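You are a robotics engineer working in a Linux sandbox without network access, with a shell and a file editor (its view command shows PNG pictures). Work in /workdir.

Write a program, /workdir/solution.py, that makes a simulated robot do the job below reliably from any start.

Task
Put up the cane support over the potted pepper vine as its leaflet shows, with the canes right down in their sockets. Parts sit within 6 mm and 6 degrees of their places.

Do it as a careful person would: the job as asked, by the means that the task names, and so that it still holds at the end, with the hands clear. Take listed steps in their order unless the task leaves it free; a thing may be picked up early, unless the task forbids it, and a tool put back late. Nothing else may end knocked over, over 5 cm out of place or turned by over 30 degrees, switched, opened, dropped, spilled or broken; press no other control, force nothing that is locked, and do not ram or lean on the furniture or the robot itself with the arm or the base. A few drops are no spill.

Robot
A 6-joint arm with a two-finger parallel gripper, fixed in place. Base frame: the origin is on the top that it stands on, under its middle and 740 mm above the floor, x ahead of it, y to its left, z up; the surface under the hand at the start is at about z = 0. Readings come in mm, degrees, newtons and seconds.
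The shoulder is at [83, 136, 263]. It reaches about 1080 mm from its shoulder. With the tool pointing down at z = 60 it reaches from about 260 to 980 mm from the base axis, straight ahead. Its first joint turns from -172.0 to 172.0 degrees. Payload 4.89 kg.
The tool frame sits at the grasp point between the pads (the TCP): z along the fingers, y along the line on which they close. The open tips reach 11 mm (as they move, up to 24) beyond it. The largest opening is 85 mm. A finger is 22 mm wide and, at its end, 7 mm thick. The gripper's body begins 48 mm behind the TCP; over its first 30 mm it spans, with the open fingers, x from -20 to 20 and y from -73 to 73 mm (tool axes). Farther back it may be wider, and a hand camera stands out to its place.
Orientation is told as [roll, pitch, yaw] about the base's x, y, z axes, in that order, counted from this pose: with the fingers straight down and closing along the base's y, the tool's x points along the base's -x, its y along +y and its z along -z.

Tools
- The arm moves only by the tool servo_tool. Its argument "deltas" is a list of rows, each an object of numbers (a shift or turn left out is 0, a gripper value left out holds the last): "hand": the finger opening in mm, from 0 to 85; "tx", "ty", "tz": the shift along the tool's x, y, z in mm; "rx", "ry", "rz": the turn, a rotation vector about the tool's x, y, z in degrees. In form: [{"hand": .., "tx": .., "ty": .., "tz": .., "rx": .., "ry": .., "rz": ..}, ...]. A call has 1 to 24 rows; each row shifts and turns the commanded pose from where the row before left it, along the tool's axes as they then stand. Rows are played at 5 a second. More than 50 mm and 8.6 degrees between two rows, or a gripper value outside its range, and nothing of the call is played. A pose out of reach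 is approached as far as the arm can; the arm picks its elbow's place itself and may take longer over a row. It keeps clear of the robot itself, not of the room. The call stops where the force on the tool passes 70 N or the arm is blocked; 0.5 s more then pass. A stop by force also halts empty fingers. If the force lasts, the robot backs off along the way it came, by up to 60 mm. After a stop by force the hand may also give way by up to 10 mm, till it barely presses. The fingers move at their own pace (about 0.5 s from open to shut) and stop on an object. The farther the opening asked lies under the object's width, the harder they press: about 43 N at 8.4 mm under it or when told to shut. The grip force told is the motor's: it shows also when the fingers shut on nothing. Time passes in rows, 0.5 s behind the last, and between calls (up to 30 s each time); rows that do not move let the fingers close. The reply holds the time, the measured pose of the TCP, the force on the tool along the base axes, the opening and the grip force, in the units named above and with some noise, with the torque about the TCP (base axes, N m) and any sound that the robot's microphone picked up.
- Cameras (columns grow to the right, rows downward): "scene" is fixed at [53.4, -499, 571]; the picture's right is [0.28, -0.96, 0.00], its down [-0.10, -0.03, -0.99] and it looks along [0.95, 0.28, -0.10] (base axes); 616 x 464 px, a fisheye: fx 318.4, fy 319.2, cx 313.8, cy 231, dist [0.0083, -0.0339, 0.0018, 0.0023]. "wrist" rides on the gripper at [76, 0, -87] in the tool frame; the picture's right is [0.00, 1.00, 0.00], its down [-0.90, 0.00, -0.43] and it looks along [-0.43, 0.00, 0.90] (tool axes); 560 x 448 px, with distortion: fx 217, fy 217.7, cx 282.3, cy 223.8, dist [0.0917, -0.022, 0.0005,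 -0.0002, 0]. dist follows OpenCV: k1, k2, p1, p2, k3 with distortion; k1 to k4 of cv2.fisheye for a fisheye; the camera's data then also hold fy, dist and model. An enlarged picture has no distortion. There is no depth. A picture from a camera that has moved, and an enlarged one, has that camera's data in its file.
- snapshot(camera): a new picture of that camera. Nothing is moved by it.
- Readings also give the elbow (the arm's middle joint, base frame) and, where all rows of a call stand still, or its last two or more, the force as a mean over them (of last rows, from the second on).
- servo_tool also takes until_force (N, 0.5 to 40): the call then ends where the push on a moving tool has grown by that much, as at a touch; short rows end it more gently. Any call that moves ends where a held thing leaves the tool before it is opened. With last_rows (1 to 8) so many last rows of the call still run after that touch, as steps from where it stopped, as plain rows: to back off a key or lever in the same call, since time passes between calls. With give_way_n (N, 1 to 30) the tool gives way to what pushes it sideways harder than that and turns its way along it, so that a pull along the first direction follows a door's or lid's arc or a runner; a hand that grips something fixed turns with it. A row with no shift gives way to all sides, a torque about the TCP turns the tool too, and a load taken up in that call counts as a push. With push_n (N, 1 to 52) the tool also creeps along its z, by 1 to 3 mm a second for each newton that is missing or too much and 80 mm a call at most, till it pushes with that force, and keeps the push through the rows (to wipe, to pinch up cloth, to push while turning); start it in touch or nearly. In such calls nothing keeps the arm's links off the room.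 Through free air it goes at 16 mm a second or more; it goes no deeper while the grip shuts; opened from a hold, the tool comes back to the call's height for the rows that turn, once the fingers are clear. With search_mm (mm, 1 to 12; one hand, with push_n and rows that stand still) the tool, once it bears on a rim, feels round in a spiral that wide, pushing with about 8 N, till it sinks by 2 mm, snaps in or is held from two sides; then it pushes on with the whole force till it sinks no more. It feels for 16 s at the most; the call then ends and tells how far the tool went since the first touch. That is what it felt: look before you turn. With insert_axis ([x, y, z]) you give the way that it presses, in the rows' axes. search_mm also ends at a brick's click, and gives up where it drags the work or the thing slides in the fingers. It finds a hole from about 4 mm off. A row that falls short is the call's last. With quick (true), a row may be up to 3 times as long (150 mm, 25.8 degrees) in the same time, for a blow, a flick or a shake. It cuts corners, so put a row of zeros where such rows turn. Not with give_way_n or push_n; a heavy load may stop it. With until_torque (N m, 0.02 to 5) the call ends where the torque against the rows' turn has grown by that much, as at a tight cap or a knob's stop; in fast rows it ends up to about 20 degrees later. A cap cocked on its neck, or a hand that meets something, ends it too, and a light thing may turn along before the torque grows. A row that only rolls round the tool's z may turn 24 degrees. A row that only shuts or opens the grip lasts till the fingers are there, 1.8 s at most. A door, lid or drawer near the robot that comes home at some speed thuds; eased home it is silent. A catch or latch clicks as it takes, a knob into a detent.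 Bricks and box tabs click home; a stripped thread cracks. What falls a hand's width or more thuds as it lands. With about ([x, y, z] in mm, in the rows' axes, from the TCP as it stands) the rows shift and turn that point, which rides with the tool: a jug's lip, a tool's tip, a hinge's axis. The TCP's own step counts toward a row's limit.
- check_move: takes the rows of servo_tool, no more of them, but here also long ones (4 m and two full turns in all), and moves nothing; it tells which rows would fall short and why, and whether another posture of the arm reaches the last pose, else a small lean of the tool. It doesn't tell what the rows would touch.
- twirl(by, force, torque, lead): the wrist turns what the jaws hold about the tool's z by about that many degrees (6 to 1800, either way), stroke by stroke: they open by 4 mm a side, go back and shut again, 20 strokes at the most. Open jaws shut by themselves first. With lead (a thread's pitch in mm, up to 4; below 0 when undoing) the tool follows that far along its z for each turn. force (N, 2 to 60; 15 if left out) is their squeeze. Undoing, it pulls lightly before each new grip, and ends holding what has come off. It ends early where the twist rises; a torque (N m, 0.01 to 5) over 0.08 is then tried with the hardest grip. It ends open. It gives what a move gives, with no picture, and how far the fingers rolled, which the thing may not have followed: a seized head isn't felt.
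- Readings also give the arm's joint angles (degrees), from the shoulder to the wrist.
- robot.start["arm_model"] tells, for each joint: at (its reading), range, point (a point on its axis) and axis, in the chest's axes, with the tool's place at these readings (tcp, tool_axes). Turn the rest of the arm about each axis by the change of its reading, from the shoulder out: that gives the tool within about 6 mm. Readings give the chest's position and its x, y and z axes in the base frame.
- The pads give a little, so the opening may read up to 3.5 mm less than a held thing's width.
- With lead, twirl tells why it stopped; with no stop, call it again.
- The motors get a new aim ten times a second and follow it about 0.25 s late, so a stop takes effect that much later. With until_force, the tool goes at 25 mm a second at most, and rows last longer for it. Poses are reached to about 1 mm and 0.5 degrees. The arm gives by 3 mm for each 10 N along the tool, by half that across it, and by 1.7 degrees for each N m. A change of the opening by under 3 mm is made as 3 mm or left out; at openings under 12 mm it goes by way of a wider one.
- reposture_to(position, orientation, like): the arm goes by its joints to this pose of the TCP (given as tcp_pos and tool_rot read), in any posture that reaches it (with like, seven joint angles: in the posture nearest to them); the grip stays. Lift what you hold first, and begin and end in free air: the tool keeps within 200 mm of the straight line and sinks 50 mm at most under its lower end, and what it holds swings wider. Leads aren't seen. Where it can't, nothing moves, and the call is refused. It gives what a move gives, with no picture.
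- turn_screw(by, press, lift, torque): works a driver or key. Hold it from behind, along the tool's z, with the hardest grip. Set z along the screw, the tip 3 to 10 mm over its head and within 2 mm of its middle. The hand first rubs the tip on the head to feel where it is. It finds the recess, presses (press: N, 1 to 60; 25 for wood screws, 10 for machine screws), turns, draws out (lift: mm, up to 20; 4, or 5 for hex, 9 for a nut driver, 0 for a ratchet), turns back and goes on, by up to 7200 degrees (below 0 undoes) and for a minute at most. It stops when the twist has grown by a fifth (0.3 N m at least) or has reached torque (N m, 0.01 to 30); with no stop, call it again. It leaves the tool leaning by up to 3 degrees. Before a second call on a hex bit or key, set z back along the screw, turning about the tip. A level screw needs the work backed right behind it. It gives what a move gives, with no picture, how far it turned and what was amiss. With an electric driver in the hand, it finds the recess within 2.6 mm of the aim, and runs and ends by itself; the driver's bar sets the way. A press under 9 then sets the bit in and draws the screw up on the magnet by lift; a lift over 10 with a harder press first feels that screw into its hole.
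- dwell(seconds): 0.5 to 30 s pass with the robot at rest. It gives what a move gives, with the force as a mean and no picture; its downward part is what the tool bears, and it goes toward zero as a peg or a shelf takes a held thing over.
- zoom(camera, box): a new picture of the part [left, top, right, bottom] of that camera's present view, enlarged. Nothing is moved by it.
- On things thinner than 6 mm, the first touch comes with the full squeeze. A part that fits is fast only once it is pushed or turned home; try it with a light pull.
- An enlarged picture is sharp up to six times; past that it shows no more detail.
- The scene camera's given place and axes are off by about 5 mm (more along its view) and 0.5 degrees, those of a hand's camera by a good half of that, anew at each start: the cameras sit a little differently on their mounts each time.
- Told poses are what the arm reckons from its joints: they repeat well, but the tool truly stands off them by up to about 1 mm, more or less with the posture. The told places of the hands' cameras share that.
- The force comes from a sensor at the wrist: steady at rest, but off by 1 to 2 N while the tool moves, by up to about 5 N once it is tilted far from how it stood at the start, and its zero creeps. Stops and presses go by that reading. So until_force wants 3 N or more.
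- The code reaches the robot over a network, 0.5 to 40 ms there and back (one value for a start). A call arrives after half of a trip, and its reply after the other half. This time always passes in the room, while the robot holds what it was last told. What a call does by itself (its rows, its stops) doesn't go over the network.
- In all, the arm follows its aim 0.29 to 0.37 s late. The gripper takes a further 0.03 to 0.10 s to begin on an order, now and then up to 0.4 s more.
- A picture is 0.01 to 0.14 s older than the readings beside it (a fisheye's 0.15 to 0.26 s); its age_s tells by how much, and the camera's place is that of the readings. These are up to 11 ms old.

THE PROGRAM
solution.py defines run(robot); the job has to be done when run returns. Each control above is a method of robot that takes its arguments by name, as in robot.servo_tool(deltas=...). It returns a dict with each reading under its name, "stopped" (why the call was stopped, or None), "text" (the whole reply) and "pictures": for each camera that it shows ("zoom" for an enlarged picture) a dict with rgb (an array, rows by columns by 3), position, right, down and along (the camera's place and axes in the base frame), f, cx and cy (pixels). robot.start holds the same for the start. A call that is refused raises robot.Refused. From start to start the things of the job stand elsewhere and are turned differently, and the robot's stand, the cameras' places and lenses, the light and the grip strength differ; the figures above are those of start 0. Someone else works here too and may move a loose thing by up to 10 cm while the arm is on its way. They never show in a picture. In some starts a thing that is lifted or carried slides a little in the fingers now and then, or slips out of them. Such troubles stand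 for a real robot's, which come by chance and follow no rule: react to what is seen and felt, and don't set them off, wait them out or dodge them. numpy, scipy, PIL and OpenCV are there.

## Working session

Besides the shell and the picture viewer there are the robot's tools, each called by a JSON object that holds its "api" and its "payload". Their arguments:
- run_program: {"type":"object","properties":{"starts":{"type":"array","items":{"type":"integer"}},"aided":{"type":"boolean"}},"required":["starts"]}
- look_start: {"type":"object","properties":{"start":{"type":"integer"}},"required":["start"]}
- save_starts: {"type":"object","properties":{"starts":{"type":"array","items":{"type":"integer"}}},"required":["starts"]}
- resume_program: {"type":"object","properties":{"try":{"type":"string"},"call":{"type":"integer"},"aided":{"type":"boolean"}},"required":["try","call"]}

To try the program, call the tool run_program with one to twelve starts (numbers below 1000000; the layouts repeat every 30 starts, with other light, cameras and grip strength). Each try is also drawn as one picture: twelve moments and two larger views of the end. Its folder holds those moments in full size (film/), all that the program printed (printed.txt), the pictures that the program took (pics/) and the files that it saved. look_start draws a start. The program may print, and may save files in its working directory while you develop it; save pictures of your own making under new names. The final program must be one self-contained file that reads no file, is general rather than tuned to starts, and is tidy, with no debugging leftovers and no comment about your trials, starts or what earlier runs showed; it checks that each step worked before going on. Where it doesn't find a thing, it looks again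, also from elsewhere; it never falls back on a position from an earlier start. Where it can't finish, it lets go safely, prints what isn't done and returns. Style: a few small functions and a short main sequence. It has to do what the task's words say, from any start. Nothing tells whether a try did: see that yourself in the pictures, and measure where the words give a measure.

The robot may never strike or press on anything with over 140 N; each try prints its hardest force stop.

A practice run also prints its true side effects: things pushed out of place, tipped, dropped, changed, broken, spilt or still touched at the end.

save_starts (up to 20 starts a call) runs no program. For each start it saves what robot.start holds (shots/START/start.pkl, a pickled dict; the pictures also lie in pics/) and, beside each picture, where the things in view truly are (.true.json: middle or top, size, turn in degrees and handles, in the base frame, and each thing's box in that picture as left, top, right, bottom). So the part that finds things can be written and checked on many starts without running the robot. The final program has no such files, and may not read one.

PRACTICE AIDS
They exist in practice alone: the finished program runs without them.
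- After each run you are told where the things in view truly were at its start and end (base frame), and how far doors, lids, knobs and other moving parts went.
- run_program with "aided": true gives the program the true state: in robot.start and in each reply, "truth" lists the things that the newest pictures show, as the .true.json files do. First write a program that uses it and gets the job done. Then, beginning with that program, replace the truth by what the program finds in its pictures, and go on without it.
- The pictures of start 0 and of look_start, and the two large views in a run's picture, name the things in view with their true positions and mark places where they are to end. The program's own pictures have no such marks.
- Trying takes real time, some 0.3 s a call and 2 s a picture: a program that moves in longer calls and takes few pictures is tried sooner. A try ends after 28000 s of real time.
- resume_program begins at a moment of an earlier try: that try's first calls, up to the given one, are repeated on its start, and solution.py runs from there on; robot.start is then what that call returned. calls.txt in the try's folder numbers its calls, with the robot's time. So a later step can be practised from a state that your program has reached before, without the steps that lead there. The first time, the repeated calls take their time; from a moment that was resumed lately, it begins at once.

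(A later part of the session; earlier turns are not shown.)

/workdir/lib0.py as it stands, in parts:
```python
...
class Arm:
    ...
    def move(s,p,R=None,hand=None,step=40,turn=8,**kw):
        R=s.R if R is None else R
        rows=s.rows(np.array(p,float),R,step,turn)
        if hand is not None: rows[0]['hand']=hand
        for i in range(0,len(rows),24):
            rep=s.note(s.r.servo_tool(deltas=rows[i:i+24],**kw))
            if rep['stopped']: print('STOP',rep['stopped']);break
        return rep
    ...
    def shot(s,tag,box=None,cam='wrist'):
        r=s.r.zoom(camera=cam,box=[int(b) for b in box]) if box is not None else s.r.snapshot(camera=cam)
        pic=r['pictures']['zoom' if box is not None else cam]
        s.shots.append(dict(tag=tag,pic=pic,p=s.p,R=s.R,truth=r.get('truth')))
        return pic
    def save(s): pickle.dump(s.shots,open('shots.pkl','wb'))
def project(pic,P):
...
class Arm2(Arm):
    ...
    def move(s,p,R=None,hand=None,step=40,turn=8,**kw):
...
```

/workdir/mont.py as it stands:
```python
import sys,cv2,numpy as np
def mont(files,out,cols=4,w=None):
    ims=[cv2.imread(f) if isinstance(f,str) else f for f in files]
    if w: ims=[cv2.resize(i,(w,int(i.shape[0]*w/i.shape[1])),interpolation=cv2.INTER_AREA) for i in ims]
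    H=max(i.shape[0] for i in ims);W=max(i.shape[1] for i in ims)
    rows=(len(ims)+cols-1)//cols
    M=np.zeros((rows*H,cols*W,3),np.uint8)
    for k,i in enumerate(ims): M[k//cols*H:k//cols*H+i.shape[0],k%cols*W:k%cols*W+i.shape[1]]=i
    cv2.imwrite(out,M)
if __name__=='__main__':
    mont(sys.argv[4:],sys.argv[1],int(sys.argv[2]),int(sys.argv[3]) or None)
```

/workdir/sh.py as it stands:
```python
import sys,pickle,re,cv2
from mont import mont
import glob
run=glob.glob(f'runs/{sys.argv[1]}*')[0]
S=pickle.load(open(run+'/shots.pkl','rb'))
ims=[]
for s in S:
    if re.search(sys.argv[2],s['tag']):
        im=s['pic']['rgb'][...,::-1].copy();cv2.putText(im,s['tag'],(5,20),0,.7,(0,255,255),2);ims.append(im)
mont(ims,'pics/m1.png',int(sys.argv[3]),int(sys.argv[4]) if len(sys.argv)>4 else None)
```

{"api": "resume_program", "payload": {"try": "012_start27", "call": 89, "aided": true}}

```text
start 27: the program ran to its end; ended at 174 s after 65 calls; force stops 1, the hardest at 100 N; side effects: none; picture: runs/015_start27/film.png
truly, at the start (base frame, mm): pepper vine pot middle [475.0, -241.0, 84.0], turned 176.0 degrees; bamboo cane middle [755.0, -171.0, 120.0], turned -174.0 degrees; bamboo cane middle [762.0, -235.0, 120.0], turned -174.0 degrees; bamboo cane middle [768.0, -300.0, 120.0], turned -174.0 degrees; large rattan hoop middle [276.0, -270.0, 16.0], turned -173.0 degrees; small rattan hoop middle [639.0, -304.0, 16.0], turned -167.0 degrees; clay cane cap middle [630.0, -83.0, 17.0], turned -21.0 degrees; large hoop rest middle [276.0, -270.0, 6.0], turned -173.0 degrees; small hoop rest middle [639.0, -304.0, 6.0], turned -167.0 degrees; pepper vine support leaflet middle [200.0, -487.0, 133.0], turned 180.0 degrees; cane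 holder middle [762.0, -235.0, 23.0], turned -174.0 degrees
truly, at the end (base frame, mm): pepper vine pot middle [475.0, -241.0, 84.0], turned 176.0 degrees; bamboo cane middle [472.0, -278.0, 142.0], turned -87.0 degrees; bamboo cane middle [509.0, -225.0, 142.0], turned 35.0 degrees; bamboo cane middle [444.0, -220.0, 142.0], turned 152.0 degrees; large rattan hoop middle [475.0, -241.0, 132.0], turned -152.0 degrees; small rattan hoop middle [639.0, -304.0, 16.0], turned -167.0 degrees; clay cane cap middle [614.0, -97.0, 17.0], turned -59.0 degrees; small hoop rest middle [639.0, -304.0, 6.0], turned -167.0 degrees; large hoop rest middle [276.0, -270.0, 6.0], turned -173.0 degrees
small h', [639.0, -304.0, 6.0], 0, -167.0, [0.0, 12.0])]
up [648.1, -300.3, 167.5] [-1.9, 31.7, 101.8] F [-0.2, 1.0, 0.3] [-0.08, -0.01, -0.03] 0.0 32.7 
[('small r', [639.0, -304.0, 16.0], 0, -167.0, [12.0, 19.0]), ('small h', [639.0, -304.0, 6.0], 0, -167.0, [0.0, 12.0])]
up [643.5, -296.9, 302.0] [-1.9, 31.7, 101.8] F [-0.8, 0.9, 0.8] [-0.03, -0.06, 0.01] 0.0 33.0 
[('small r', [639.0, -304.0, 16.0], 0, -167.0, [12.0, 19.0]), ('small h', [639.0, -304.0, 6.0], 0, -167.0, [0.0, 12.0])]
over [482.7, -233.9, 289.9] [-2.3, 31.2, 84.2] F [0.5, 0.8, 1.1] [0.0, 0.06, -0.04] 0.0 33.4 
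[('small r', [639.0, -304.0, 16.0], 0, -167.0, [12.0, 19.0]), ('small h', [639.0, -304.0, 6.0], 0, -167.0, [0.0, 12.0])]
low [483.9, -235.6, 280.8] [-4.2, 33.1, 82.6] F [-0.4, 2.6, 6.0] [0.02, 0.0, 0.0] 0.0 33.0 
[('small r', [639.0, -304.0, 16.0], 0, -167.0, [12.0, 19.0]), ('small h', [639.0, -304.0, 6.0], 0, -167.0, [0.0, 12.0])]
rel [483.8, -235.8, 280.6] [-4.0, 33.0, 82.7] F [-0.9, 1.5, 1.9] [-0.07, -0.08, 0.05] 0.0 33.1 stopped in row 3: the force on
[('small r', [639.0, -304.0, 16.0], 0, -167.0, [12.0, 19.0])]
open [483.9, -235.7, 280.3] [-3.9, 33.0, 82.8] F [-0.5, 0.5, 1.3] [0.06, -0.04, 0.03] 85.1 0.1 
[('small r', [639.0, -304.0, 16.0], 0, -167.0, [12.0, 19.0])]
[('bamboo ', [472.0, -278.0, 142.0], 13, -88.0, [29.0, 256.0]), ('bamboo ', [509.0, -225.0, 142.0], 13, 38.0, [29.0, 256.0]), ('bamboo ', [444.0, -220.0, 142.0], 12, 153.0, [29.0, 256.0]), ('large r', [475.0, -241.0, 132.0], 1, -153.0, [127.0, 136.0]), ('small r', [639.0, -304.0, 16.0], 0, -167.0, [12.0, 19.0])]
at [653.2, -98.4, 25.1] [-3.1, -2.9, -0.5] F [-0.6, 0.1, 0.5] [-0.02, -0.09, 0.02] 85.1 0.0 
shut [654.7, -98.7, 33.3] [-3.6, -3.3, -0.5] F [0.6, 1.3, 20.4] [0.04, 0.17, -0.04] 0.0 30.7 
[('clay ca', [616.0, -97.0, 16.0], 0, -60.0, [0.0, 33.0])]
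[('clay ca', [614.0, -97.0, 17.0], 0, -59.0, [0.0, 33.0])]
[('clay ca', [614.0, -97.0, 17.0], 0, -59.0, [0.0, 33.0])]
rel [484.5, -240.6, 279.1] [-3.4, -3.2, -0.4] F [-0.3, -0.1, 1.6] [0.03, -0.06, 0.0] 0.0 28.9 stopped in row 8: the force on
[('clay ca', [614.0, -97.0, 17.0], 0, -59.0, [0.0, 33.0])]
[('bamboo ', [472.0, -278.0, 142.0], 13, -87.0, [29.0, 256.0]), ('bamboo ', [509.0, -225.0, 142.0], 13, 35.0, [29.0, 256.0]), ('bamboo ', [444.0, -220.0, 142.0], 13, 152.0, [29.0, 256.0]), ('large r', [475.0, -241.0, 132.0], 0, -152.0, [127.0, 136.0]), ('small r', [639.0, -304.0, 16.0], 0, -167.0, [12.0, 19.0]), ('clay ca', [614.0, -97.0, 17.0], 0, -59.0, [0.0, 33.0])]
```

```bash
cd /workdir; head -12 runs/015*/printed.txt | cut -c1-200; python3 sh.py 015 '.' 4 480
```

```text
high [638.6, -301.0, 349.7] [0.2, 30.1, 103.1] F [-0.9, 0.9, 0.9] [-0.05, -0.1, 0.03] 85.1 0.1 
look [641.2, -299.8, 160.9] [-0.1, 30.3, 102.8] F [-0.5, 0.8, 0.6] [-0.03, -0.03, 0.0] 85.1 0.1 
near [643.0, -297.1, 161.2] [-0.3, 30.5, 102.7] F [-0.5, 0.7, 0.7] [-0.02, -0.02, 0.01] 85.1 0.0 
at [645.5, -298.5, 164.1] [-1.1, 31.1, 102.3] F [-0.4, 0.9, 0.5] [-0.06, -0.03, 0.0] 85.1 0.1 stopped in row 6: the arm was 
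[('small r', [639.0, -304.0, 16.0], 0, -167.0, [12.0, 19.0]), ('small h', [639.0, -304.0, 6.0], 0, -167.0, [0.0, 12.0])]
shut [645.6, -298.6, 164.2] [-1.1, 31.1, 102.3] F [-0.6, 1.1, 1.1] [-0.04, -0.04, 0.01] 70.3 0.0 
[('small r', [639.0, -304.0, 16.0], 0, -167.0, [12.0, 19.0]), ('small h', [639.0, -304.0, 6.0], 0, -167.0, [0.0, 12.0])]
shut [645.6, -298.6, 164.2] [-1.1, 31.1, 102.3] F [-0.7, 0.7, 0.7] [-0.02, -0.06, 0.03] 0.0 33.0 
[('small r', [639.0, -304.0, 16.0], 0, -167.0, [12.0, 19.0]), ('small h', [639.0, -304.0, 6.0], 0, -167.0, [0.0, 12.0])]
up [648.1, -300.3, 167.5] [-1.9, 31.7, 101.8] F [-0.2, 1.0, 0.3] [-0.08, -0.01, -0.03] 0.0 32.7 
[('small r', [639.0, -304.0, 16.0], 0, -167.0, [12.0, 19.0]), ('small h', [639.0, -304.0, 6.0], 0, -167.0, [0.0, 12.0])]
up [643.5, -296.9, 302.0] [-1.9, 31.7, 101.8] F [-0.8, 0.9, 0.8] [-0.03, -0.06, 0.01] 0.0 33.0 
```

View /workdir/pics/m1.png

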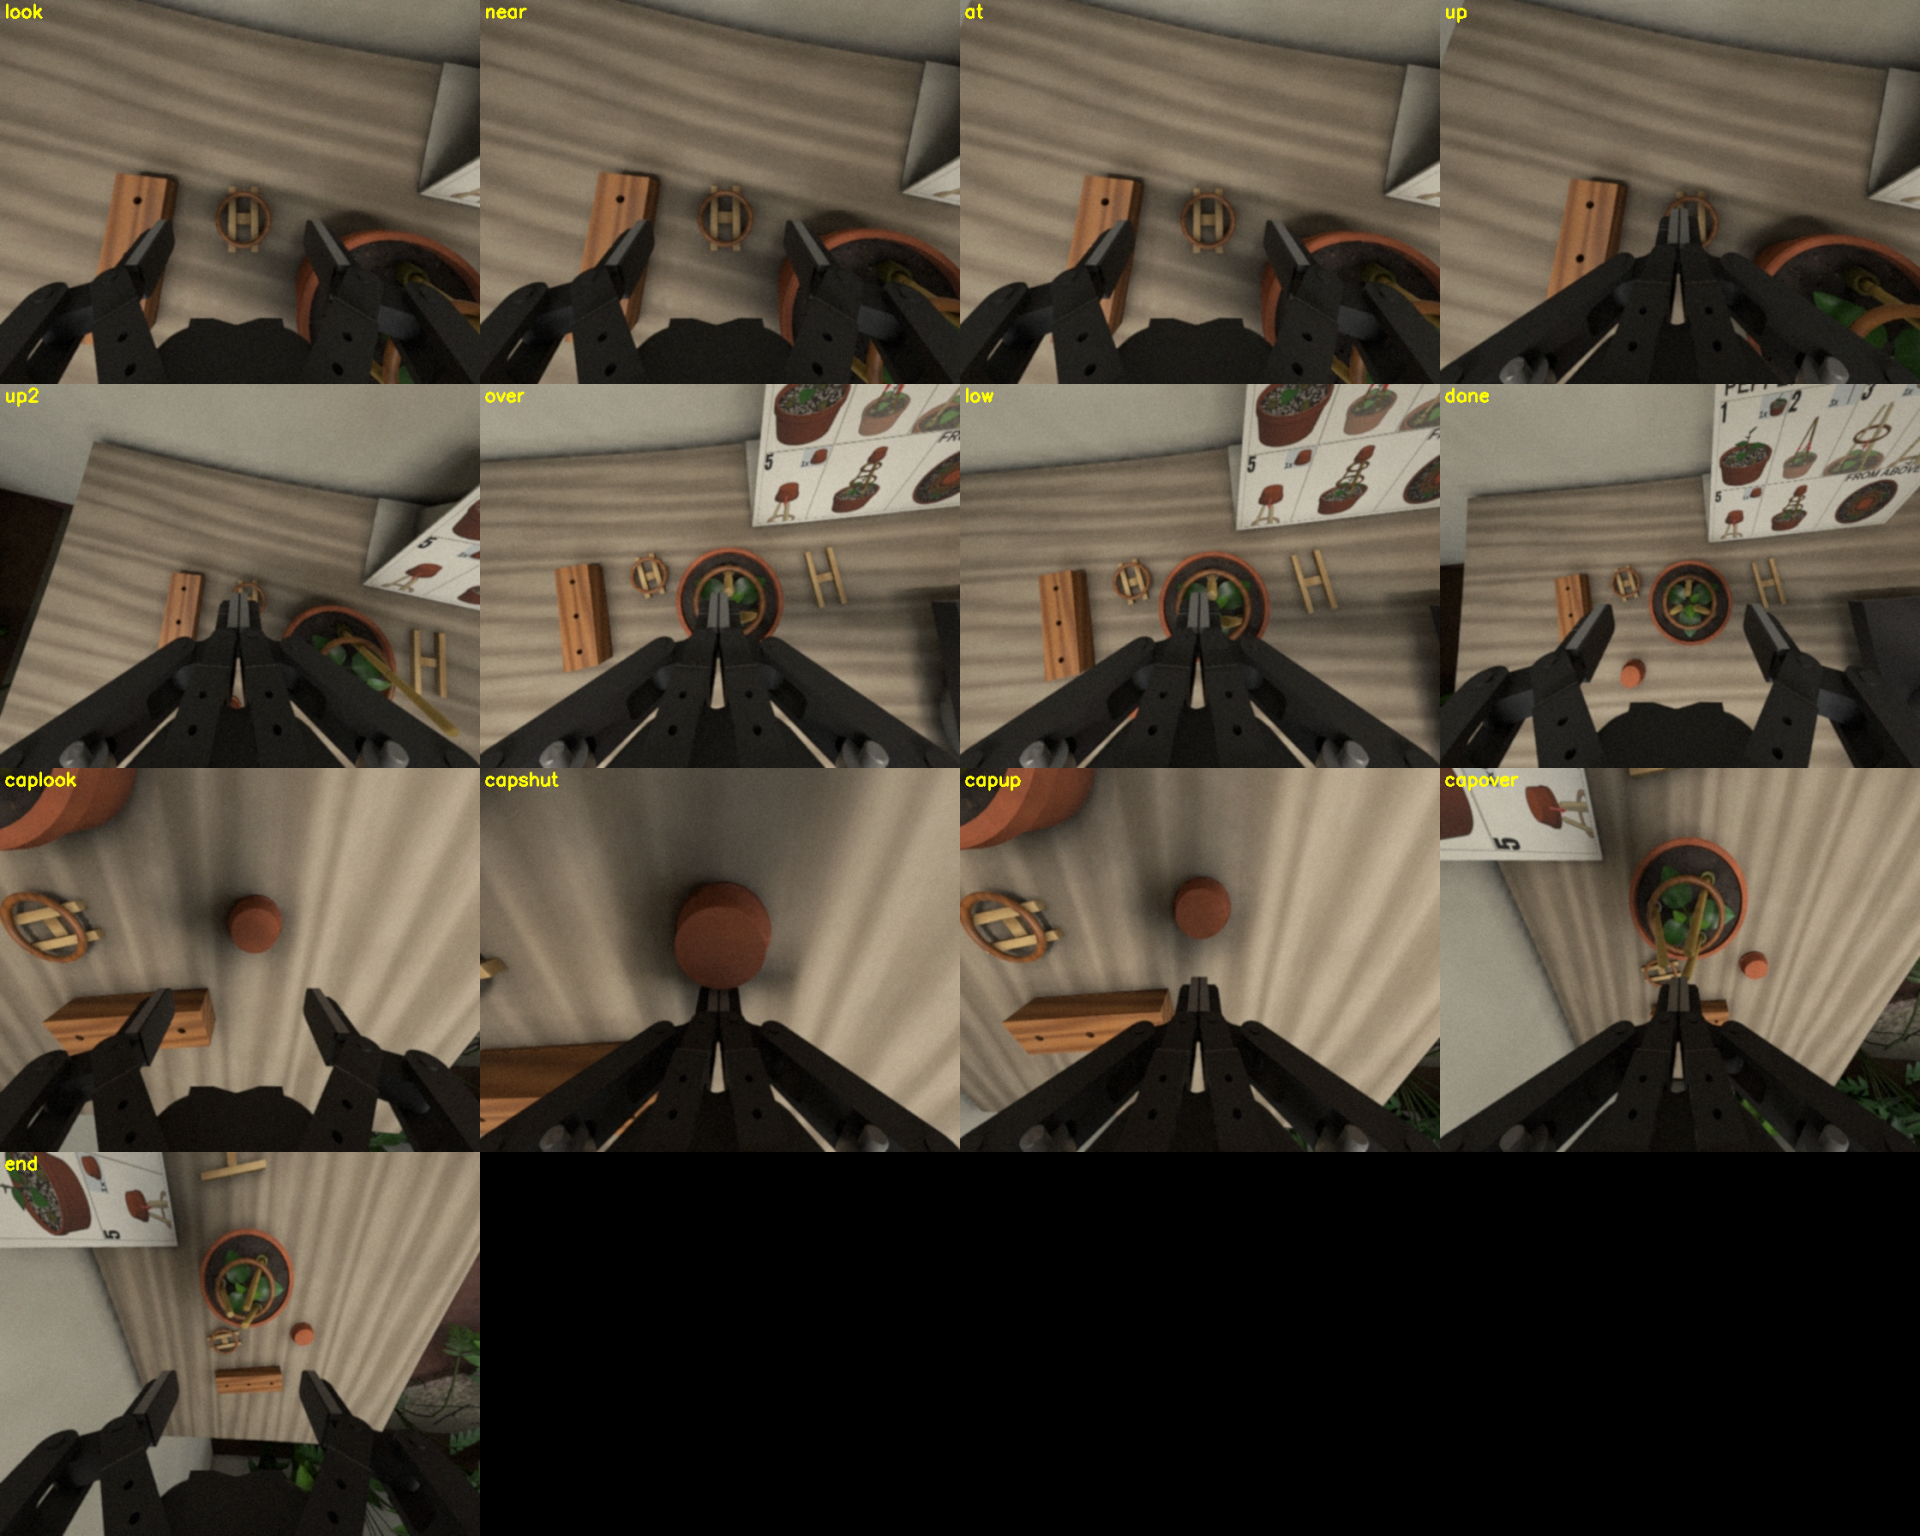

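```bash
cd /workdir; mkdir -p src; cat > src/a_core.py <<'E'
"""Puts up the cane support over the pepper vine: three canes, large hoop, small hoop, cap.

Lengths are in mm, angles in degrees, poses are 4 x 4 matrices in the base frame.
"""
import cv2
import numpy as np
from scipy.ndimage import gaussian_filter, gaussian_filter1d, map_coordinates
from scipy.optimize import least_squares
from scipy.spatial.transform import Rotation

X, Y, Z = np.eye(3)


class Trouble(Exception):
    """A step didn't go as it should."""


# ---------------------------------------------------------------- geometry

def unit(v):
    return v / np.linalg.norm(v, axis=-1, keepdims=True)


def wrap(angle):
    return (angle + 180) % 360 - 180


def heading(angle):
    return np.array([np.cos(np.radians(angle)), np.sin(np.radians(angle)), 0])


def bearing(v):
    return np.degrees(np.arctan2(v[1], v[0]))


def shift(v):
    pose = np.eye(4)
    pose[:3, 3] = v
    return pose


def turn(rotvec):
    pose = np.eye(4)
    pose[:3, :3] = Rotation.from_rotvec(rotvec, degrees=True).as_matrix()
    return pose


def rotvec(pose):
    return Rotation.from_matrix(pose[:3, :3]).as_rotvec(degrees=True)


def apply(pose, points):
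    return np.asarray(points, float) @ pose[:3, :3].T + pose[:3, 3]


def swing(a, b):
    """The shortest rotation vector that takes the direction a to b."""
    axis = np.cross(a, b)
    sine = np.linalg.norm(axis)
    return axis * np.degrees(np.arctan2(sine, a @ b)) / max(sine, 1e-9)


def angle_between(a, b):
    return np.degrees(np.arccos(np.clip(unit(a) @ unit(b), -1, 1)))


def circle(radius, z=0, count=48):
    t = np.linspace(0, 2 * np.pi, count, endpoint=False)
    return np.c_[radius * np.cos(t), radius * np.sin(t), np.full(count, z)]


inv = np.linalg.inv
DOWN = turn(180 * Y)  # the tool's axes with the fingers straight down


def upright(position, yaw):
    return shift(position) @ turn(yaw * Z) @ DOWN
E
cat > src/b_arm.py <<'E'


# ---------------------------------------------------------------- the arm

class Arm:
    """Moves the tool and knows where the arm's links are."""

    def __init__(self, robot):
        self.robot = robot
        self.read(robot.start)
        self.aim = self.pose
        model = robot.start["arm_model"]
        point = np.array(model["point"]) + robot.start["chest position"]
        self.hub = point[0]
        self.side_offsets = (point - self.hub) @ model["axis"][1]
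        self.upper = np.hypot(*np.cross(point[3] - point[1], model["axis"][1])[[0, 1]] @ np.eye(2)) if False else np.linalg.norm(np.cross(point[3] - point[1], model["axis"][1]))
        self.fore = np.linalg.norm(point[4] - point[3])
        self.wrist = (point[6] - point[5]) @ -np.array(model["axis"][5])
        self.hand = point[5][2] - self.pose[2, 3]
        self.limits = np.array(model["range"])[[0, 1, 3, 4, 5, 6]]

    def read(self, reply):
        self.reply = reply
        self.width = reply["width"]
        spin = Rotation.from_euler("xyz", reply["tool_rot"], degrees=True)
        self.pose = shift(reply["tcp_pos"]) @ turn(spin.as_rotvec(degrees=True)) @ DOWN
        return reply["stopped"]

    def posture(self, pose):
        """The joint angles for a tool pose, and the points from the elbow to the last joint."""
        last = pose[:3, 3] - self.hand * pose[:3, 2]
        span = max(np.hypot(*(last - self.hub)[:2]), self.side_offsets[6])
        q1 = bearing(last - self.hub) - np.degrees(np.arcsin(self.side_offsets[6] / span))
        ahead, side = heading(q1), heading(q1 + 90)
        link = unit(np.cross(pose[:3, 2], side))
        middle = last - self.wrist * link
        first = middle - (self.side_offsets[5] - self.side_offsets[4]) * side
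        out, up = (first - self.hub) @ ahead, first[2] - self.hub[2]
        a, b, c = self.upper, self.fore, np.hypot(out, up)
        q3, at_shoulder = np.degrees(np.arccos(np.clip(
            [(c * c - a * a - b * b) / (2 * a * b), (a * a + c * c - b * b) / (2 * a * c)], -1, 1)))
        q2 = np.degrees(np.arctan2(out, up)) - at_shoulder
        q4 = q2 + q3 + np.degrees(np.arctan2(link[2], link @ ahead))
        q5 = angle_between(pose[:3, 2], -side)
        q6 = np.degrees(np.arctan2(link @ pose[:3, 1], -link @ pose[:3, 0]))
        elbow = (self.hub + self.side_offsets[3] * side
                 + a * (np.sin(np.radians(q2)) * ahead + np.cos(np.radians(q2)) * Z))
        return np.array([q1, q2, q3, q4, q5, q6]), np.array([elbow, first, middle, last])
E
cat src/a_core.py src/b_arm.py > core_t.py; python3 - <<'E'
from core_t import *
import pickle,types
r=types.SimpleNamespace(start=pickle.load(open('shots/27/start.pkl','rb')))
a=Arm(r);print(a.hub,a.side_offsets,a.upper,a.fore,a.wrist,a.hand)
def P(p,e): return shift(p)@turn(Rotation.from_euler('xyz',e,degrees=True).as_rotvec(degrees=True))@DOWN
for p,e,j in [([505.5,-241.3,218.3],[-0.2,25.5,-0.3],[-36.6,20.4,98.4,97.9,104.9,-33.6]),([394.8,-241.2,173.3],[0.3,-30.1,0.1],[-73.1,-4.2,148.9,154.0,61.2,-70.9]),([473.2,-239.6,294.5],[0.2,11.9,-34.5],[-45.3,5.9,104.1,98.3,92.0,-10.6]),([479.4,-248.7,298.5],[-0.2,12.3,-154.2],[-52.9,-2.3,115.9,115.7,77.9,101.5])]:
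    print(a.posture(P(p,e))[0].round(1),j)
print(a.posture(P([641.2,-299.8,160.9],[-0.1,30.3,102.8]))[1].round(0))
E
```

```text
[ 6.000e+01 -1.000e-01  2.629e+02] [  0.      137.9718  137.9718    6.95886   7.0175  134.04076 133.90618] 425.0196616750453 391.97385116867173 99.96144 241.80000000000007
[-36.6  20.4  98.4  97.9  75.1 -33.5] [-36.6, 20.4, 98.4, 97.9, 104.9, -33.6]
[-73.1  -4.1 148.9 154.  118.8 -70.9] [-73.1, -4.2, 148.9, 154.0, 61.2, -70.9]
[-45.3   5.9 104.1  98.3  88.  -10.6] [-45.3, 5.9, 104.1, 98.3, 92.0, -10.6]
[-52.9  -2.3 115.9 115.8 102.1 101.5] [-52.9, -2.3, 115.9, 115.7, 77.9, 101.5]
[[ 249. -107.  628.]
 [ 469. -241.  332.]
 [ 535. -133.  332.]
 [ 614. -181.  370.]]
```

```bash
cd /workdir; sed -i 's/angle_between(pose\[:3, 2\], -side)/angle_between(pose[:3, 2], side)/' src/b_arm.py; sed -n 88,104p runs/015*/calls.txt; cat lib0.py > solution.py; cat >> solution.py <<'E'
def run(robot):
    a=Arm2(robot)
    print(robot.start['text'])
    sc=a.shot('s',None,'scene');u,v=project(sc,[480,-240,250])
    a.shot('z',[u-90,v-90,u+90,v+90],'scene')
    r=a.move(a.cp+[0,0,-20],step=4);print(r['text'])
    a.shot('z2',[u-90,v-90,u+90,v+90],'scene')
    a.save()
E
```

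```text
88 109.4 s servo_tool
89 110.5 s dwell
90 111.5 s servo_tool
91 113.0 s servo_tool
92 116.3 s servo_tool
93 119.0 s servo_tool
94 121.8 s servo_tool
95 122.8 s dwell
96 122.8 s snapshot
97 124.6 s servo_tool
98 125.7 s dwell
99 125.7 s snapshot
100 128.1 s servo_tool
101 128.2 s snapshot
102 128.2 s snapshot
103 129.3 s servo_tool
104 129.3 s snapshot
```

{"api": "resume_program", "payload": {"try": "015_start27", "call": 95, "aided": true}}

```text
start 27: the program crashed; ended at 123 s after 2 calls; force stops 0; side effects: none; picture: runs/016_start27/film.png
truly, at the start (base frame, mm): pepper vine pot middle [475.0, -241.0, 84.0], turned 176.0 degrees; bamboo cane middle [755.0, -171.0, 120.0], turned -174.0 degrees; bamboo cane middle [762.0, -235.0, 120.0], turned -174.0 degrees; bamboo cane middle [768.0, -300.0, 120.0], turned -174.0 degrees; large rattan hoop middle [276.0, -270.0, 16.0], turned -173.0 degrees; small rattan hoop middle [639.0, -304.0, 16.0], turned -167.0 degrees; clay cane cap middle [630.0, -83.0, 17.0], turned -21.0 degrees; large hoop rest middle [276.0, -270.0, 6.0], turned -173.0 degrees; small hoop rest middle [639.0, -304.0, 6.0], turned -167.0 degrees; pepper vine support leaflet middle [200.0, -487.0, 133.0], turned 180.0 degrees; cane holder middle [762.0, -235.0, 23.0], turned -174.0 degrees
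truly, at the end (base frame, mm): pepper vine pot middle [475.0, -241.0, 84.0], turned 176.0 degrees; bamboo cane middle [472.0, -278.0, 142.0], turned -88.0 degrees; bamboo cane middle [508.0, -225.0, 142.0], turned 38.0 degrees; bamboo cane middle [445.0, -220.0, 142.0], turned 153.0 degrees; large rattan hoop middle [475.0, -241.0, 131.0], turned -154.0 degrees; small rattan hoop middle [639.0, -304.0, 16.0], turned -167.0 degrees; clay cane cap middle [630.0, -83.0, 17.0], turned -21.0 degrees; small hoop rest middle [639.0, -304.0, 6.0], turned -167.0 degrees; cane holder middle [762.0, -235.0, 23.0], turned -174.0 degrees; large hoop rest middle [276.0, -270.0, 6.0], turned -173.0 degrees
t: 122.8
tcp_pos: [641.3, -299.6, 161.0]
tool_rot: [-0.1, 30.3, 102.8]
ft_force: [-0.5, 0.8, 0.6]
mean force: [-0.45, 0.59, 0.82]
wrist_torque: [-0.03, -0.03, 0.0]
width: 85.1
grip_force: 0.1
joint angles: [-31.4, 30.8, 0.0, 108.3, 161.3, 111.1, -138.4]
elbow: [249.0, -106.9, 627.9]
chest position: [-0.0, -0.1, 262.9]
chest axes: [[1.0, 0.0, 0.0], [0.0, 1.0, 0.0], [0.0, 0.0, 1.0]]
stops so far: 1
Traceback (most recent call last):
  File "solution.py", line 72, in run
    a.shot('z',[u-90,v-90,u+90,v+90],'scene')
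    ~~~~~~^^^^^^^^^^^^^^^^^^^^^^^^^^^^^^^^^^^
  File "solution.py", line 32, in shot
    r=s.r.zoom(camera=cam,box=[int(b) for b in box]) if box is not None else s.r.snapshot(camera=cam)
      ~~~~~~~~^^^^^^^^^^^^^^^^^^^^^^^^^^^^^^^^^^^^^^
Refused: 514 is not a number from 0 to 464
```

```bash
cd /workdir; python3 sh.py 016 '.' 3
```

```text
Traceback (most recent call last):
  File "/workdir/sh.py", line 5, in <module>
    S=pickle.load(open(run+'/shots.pkl','rb'))
                  ~~~~^^^^^^^^^^^^^^^^^^^^^^^
FileNotFoundError: [Errno 2] No such file or directory: 'runs/016_start27/shots.pkl'
```

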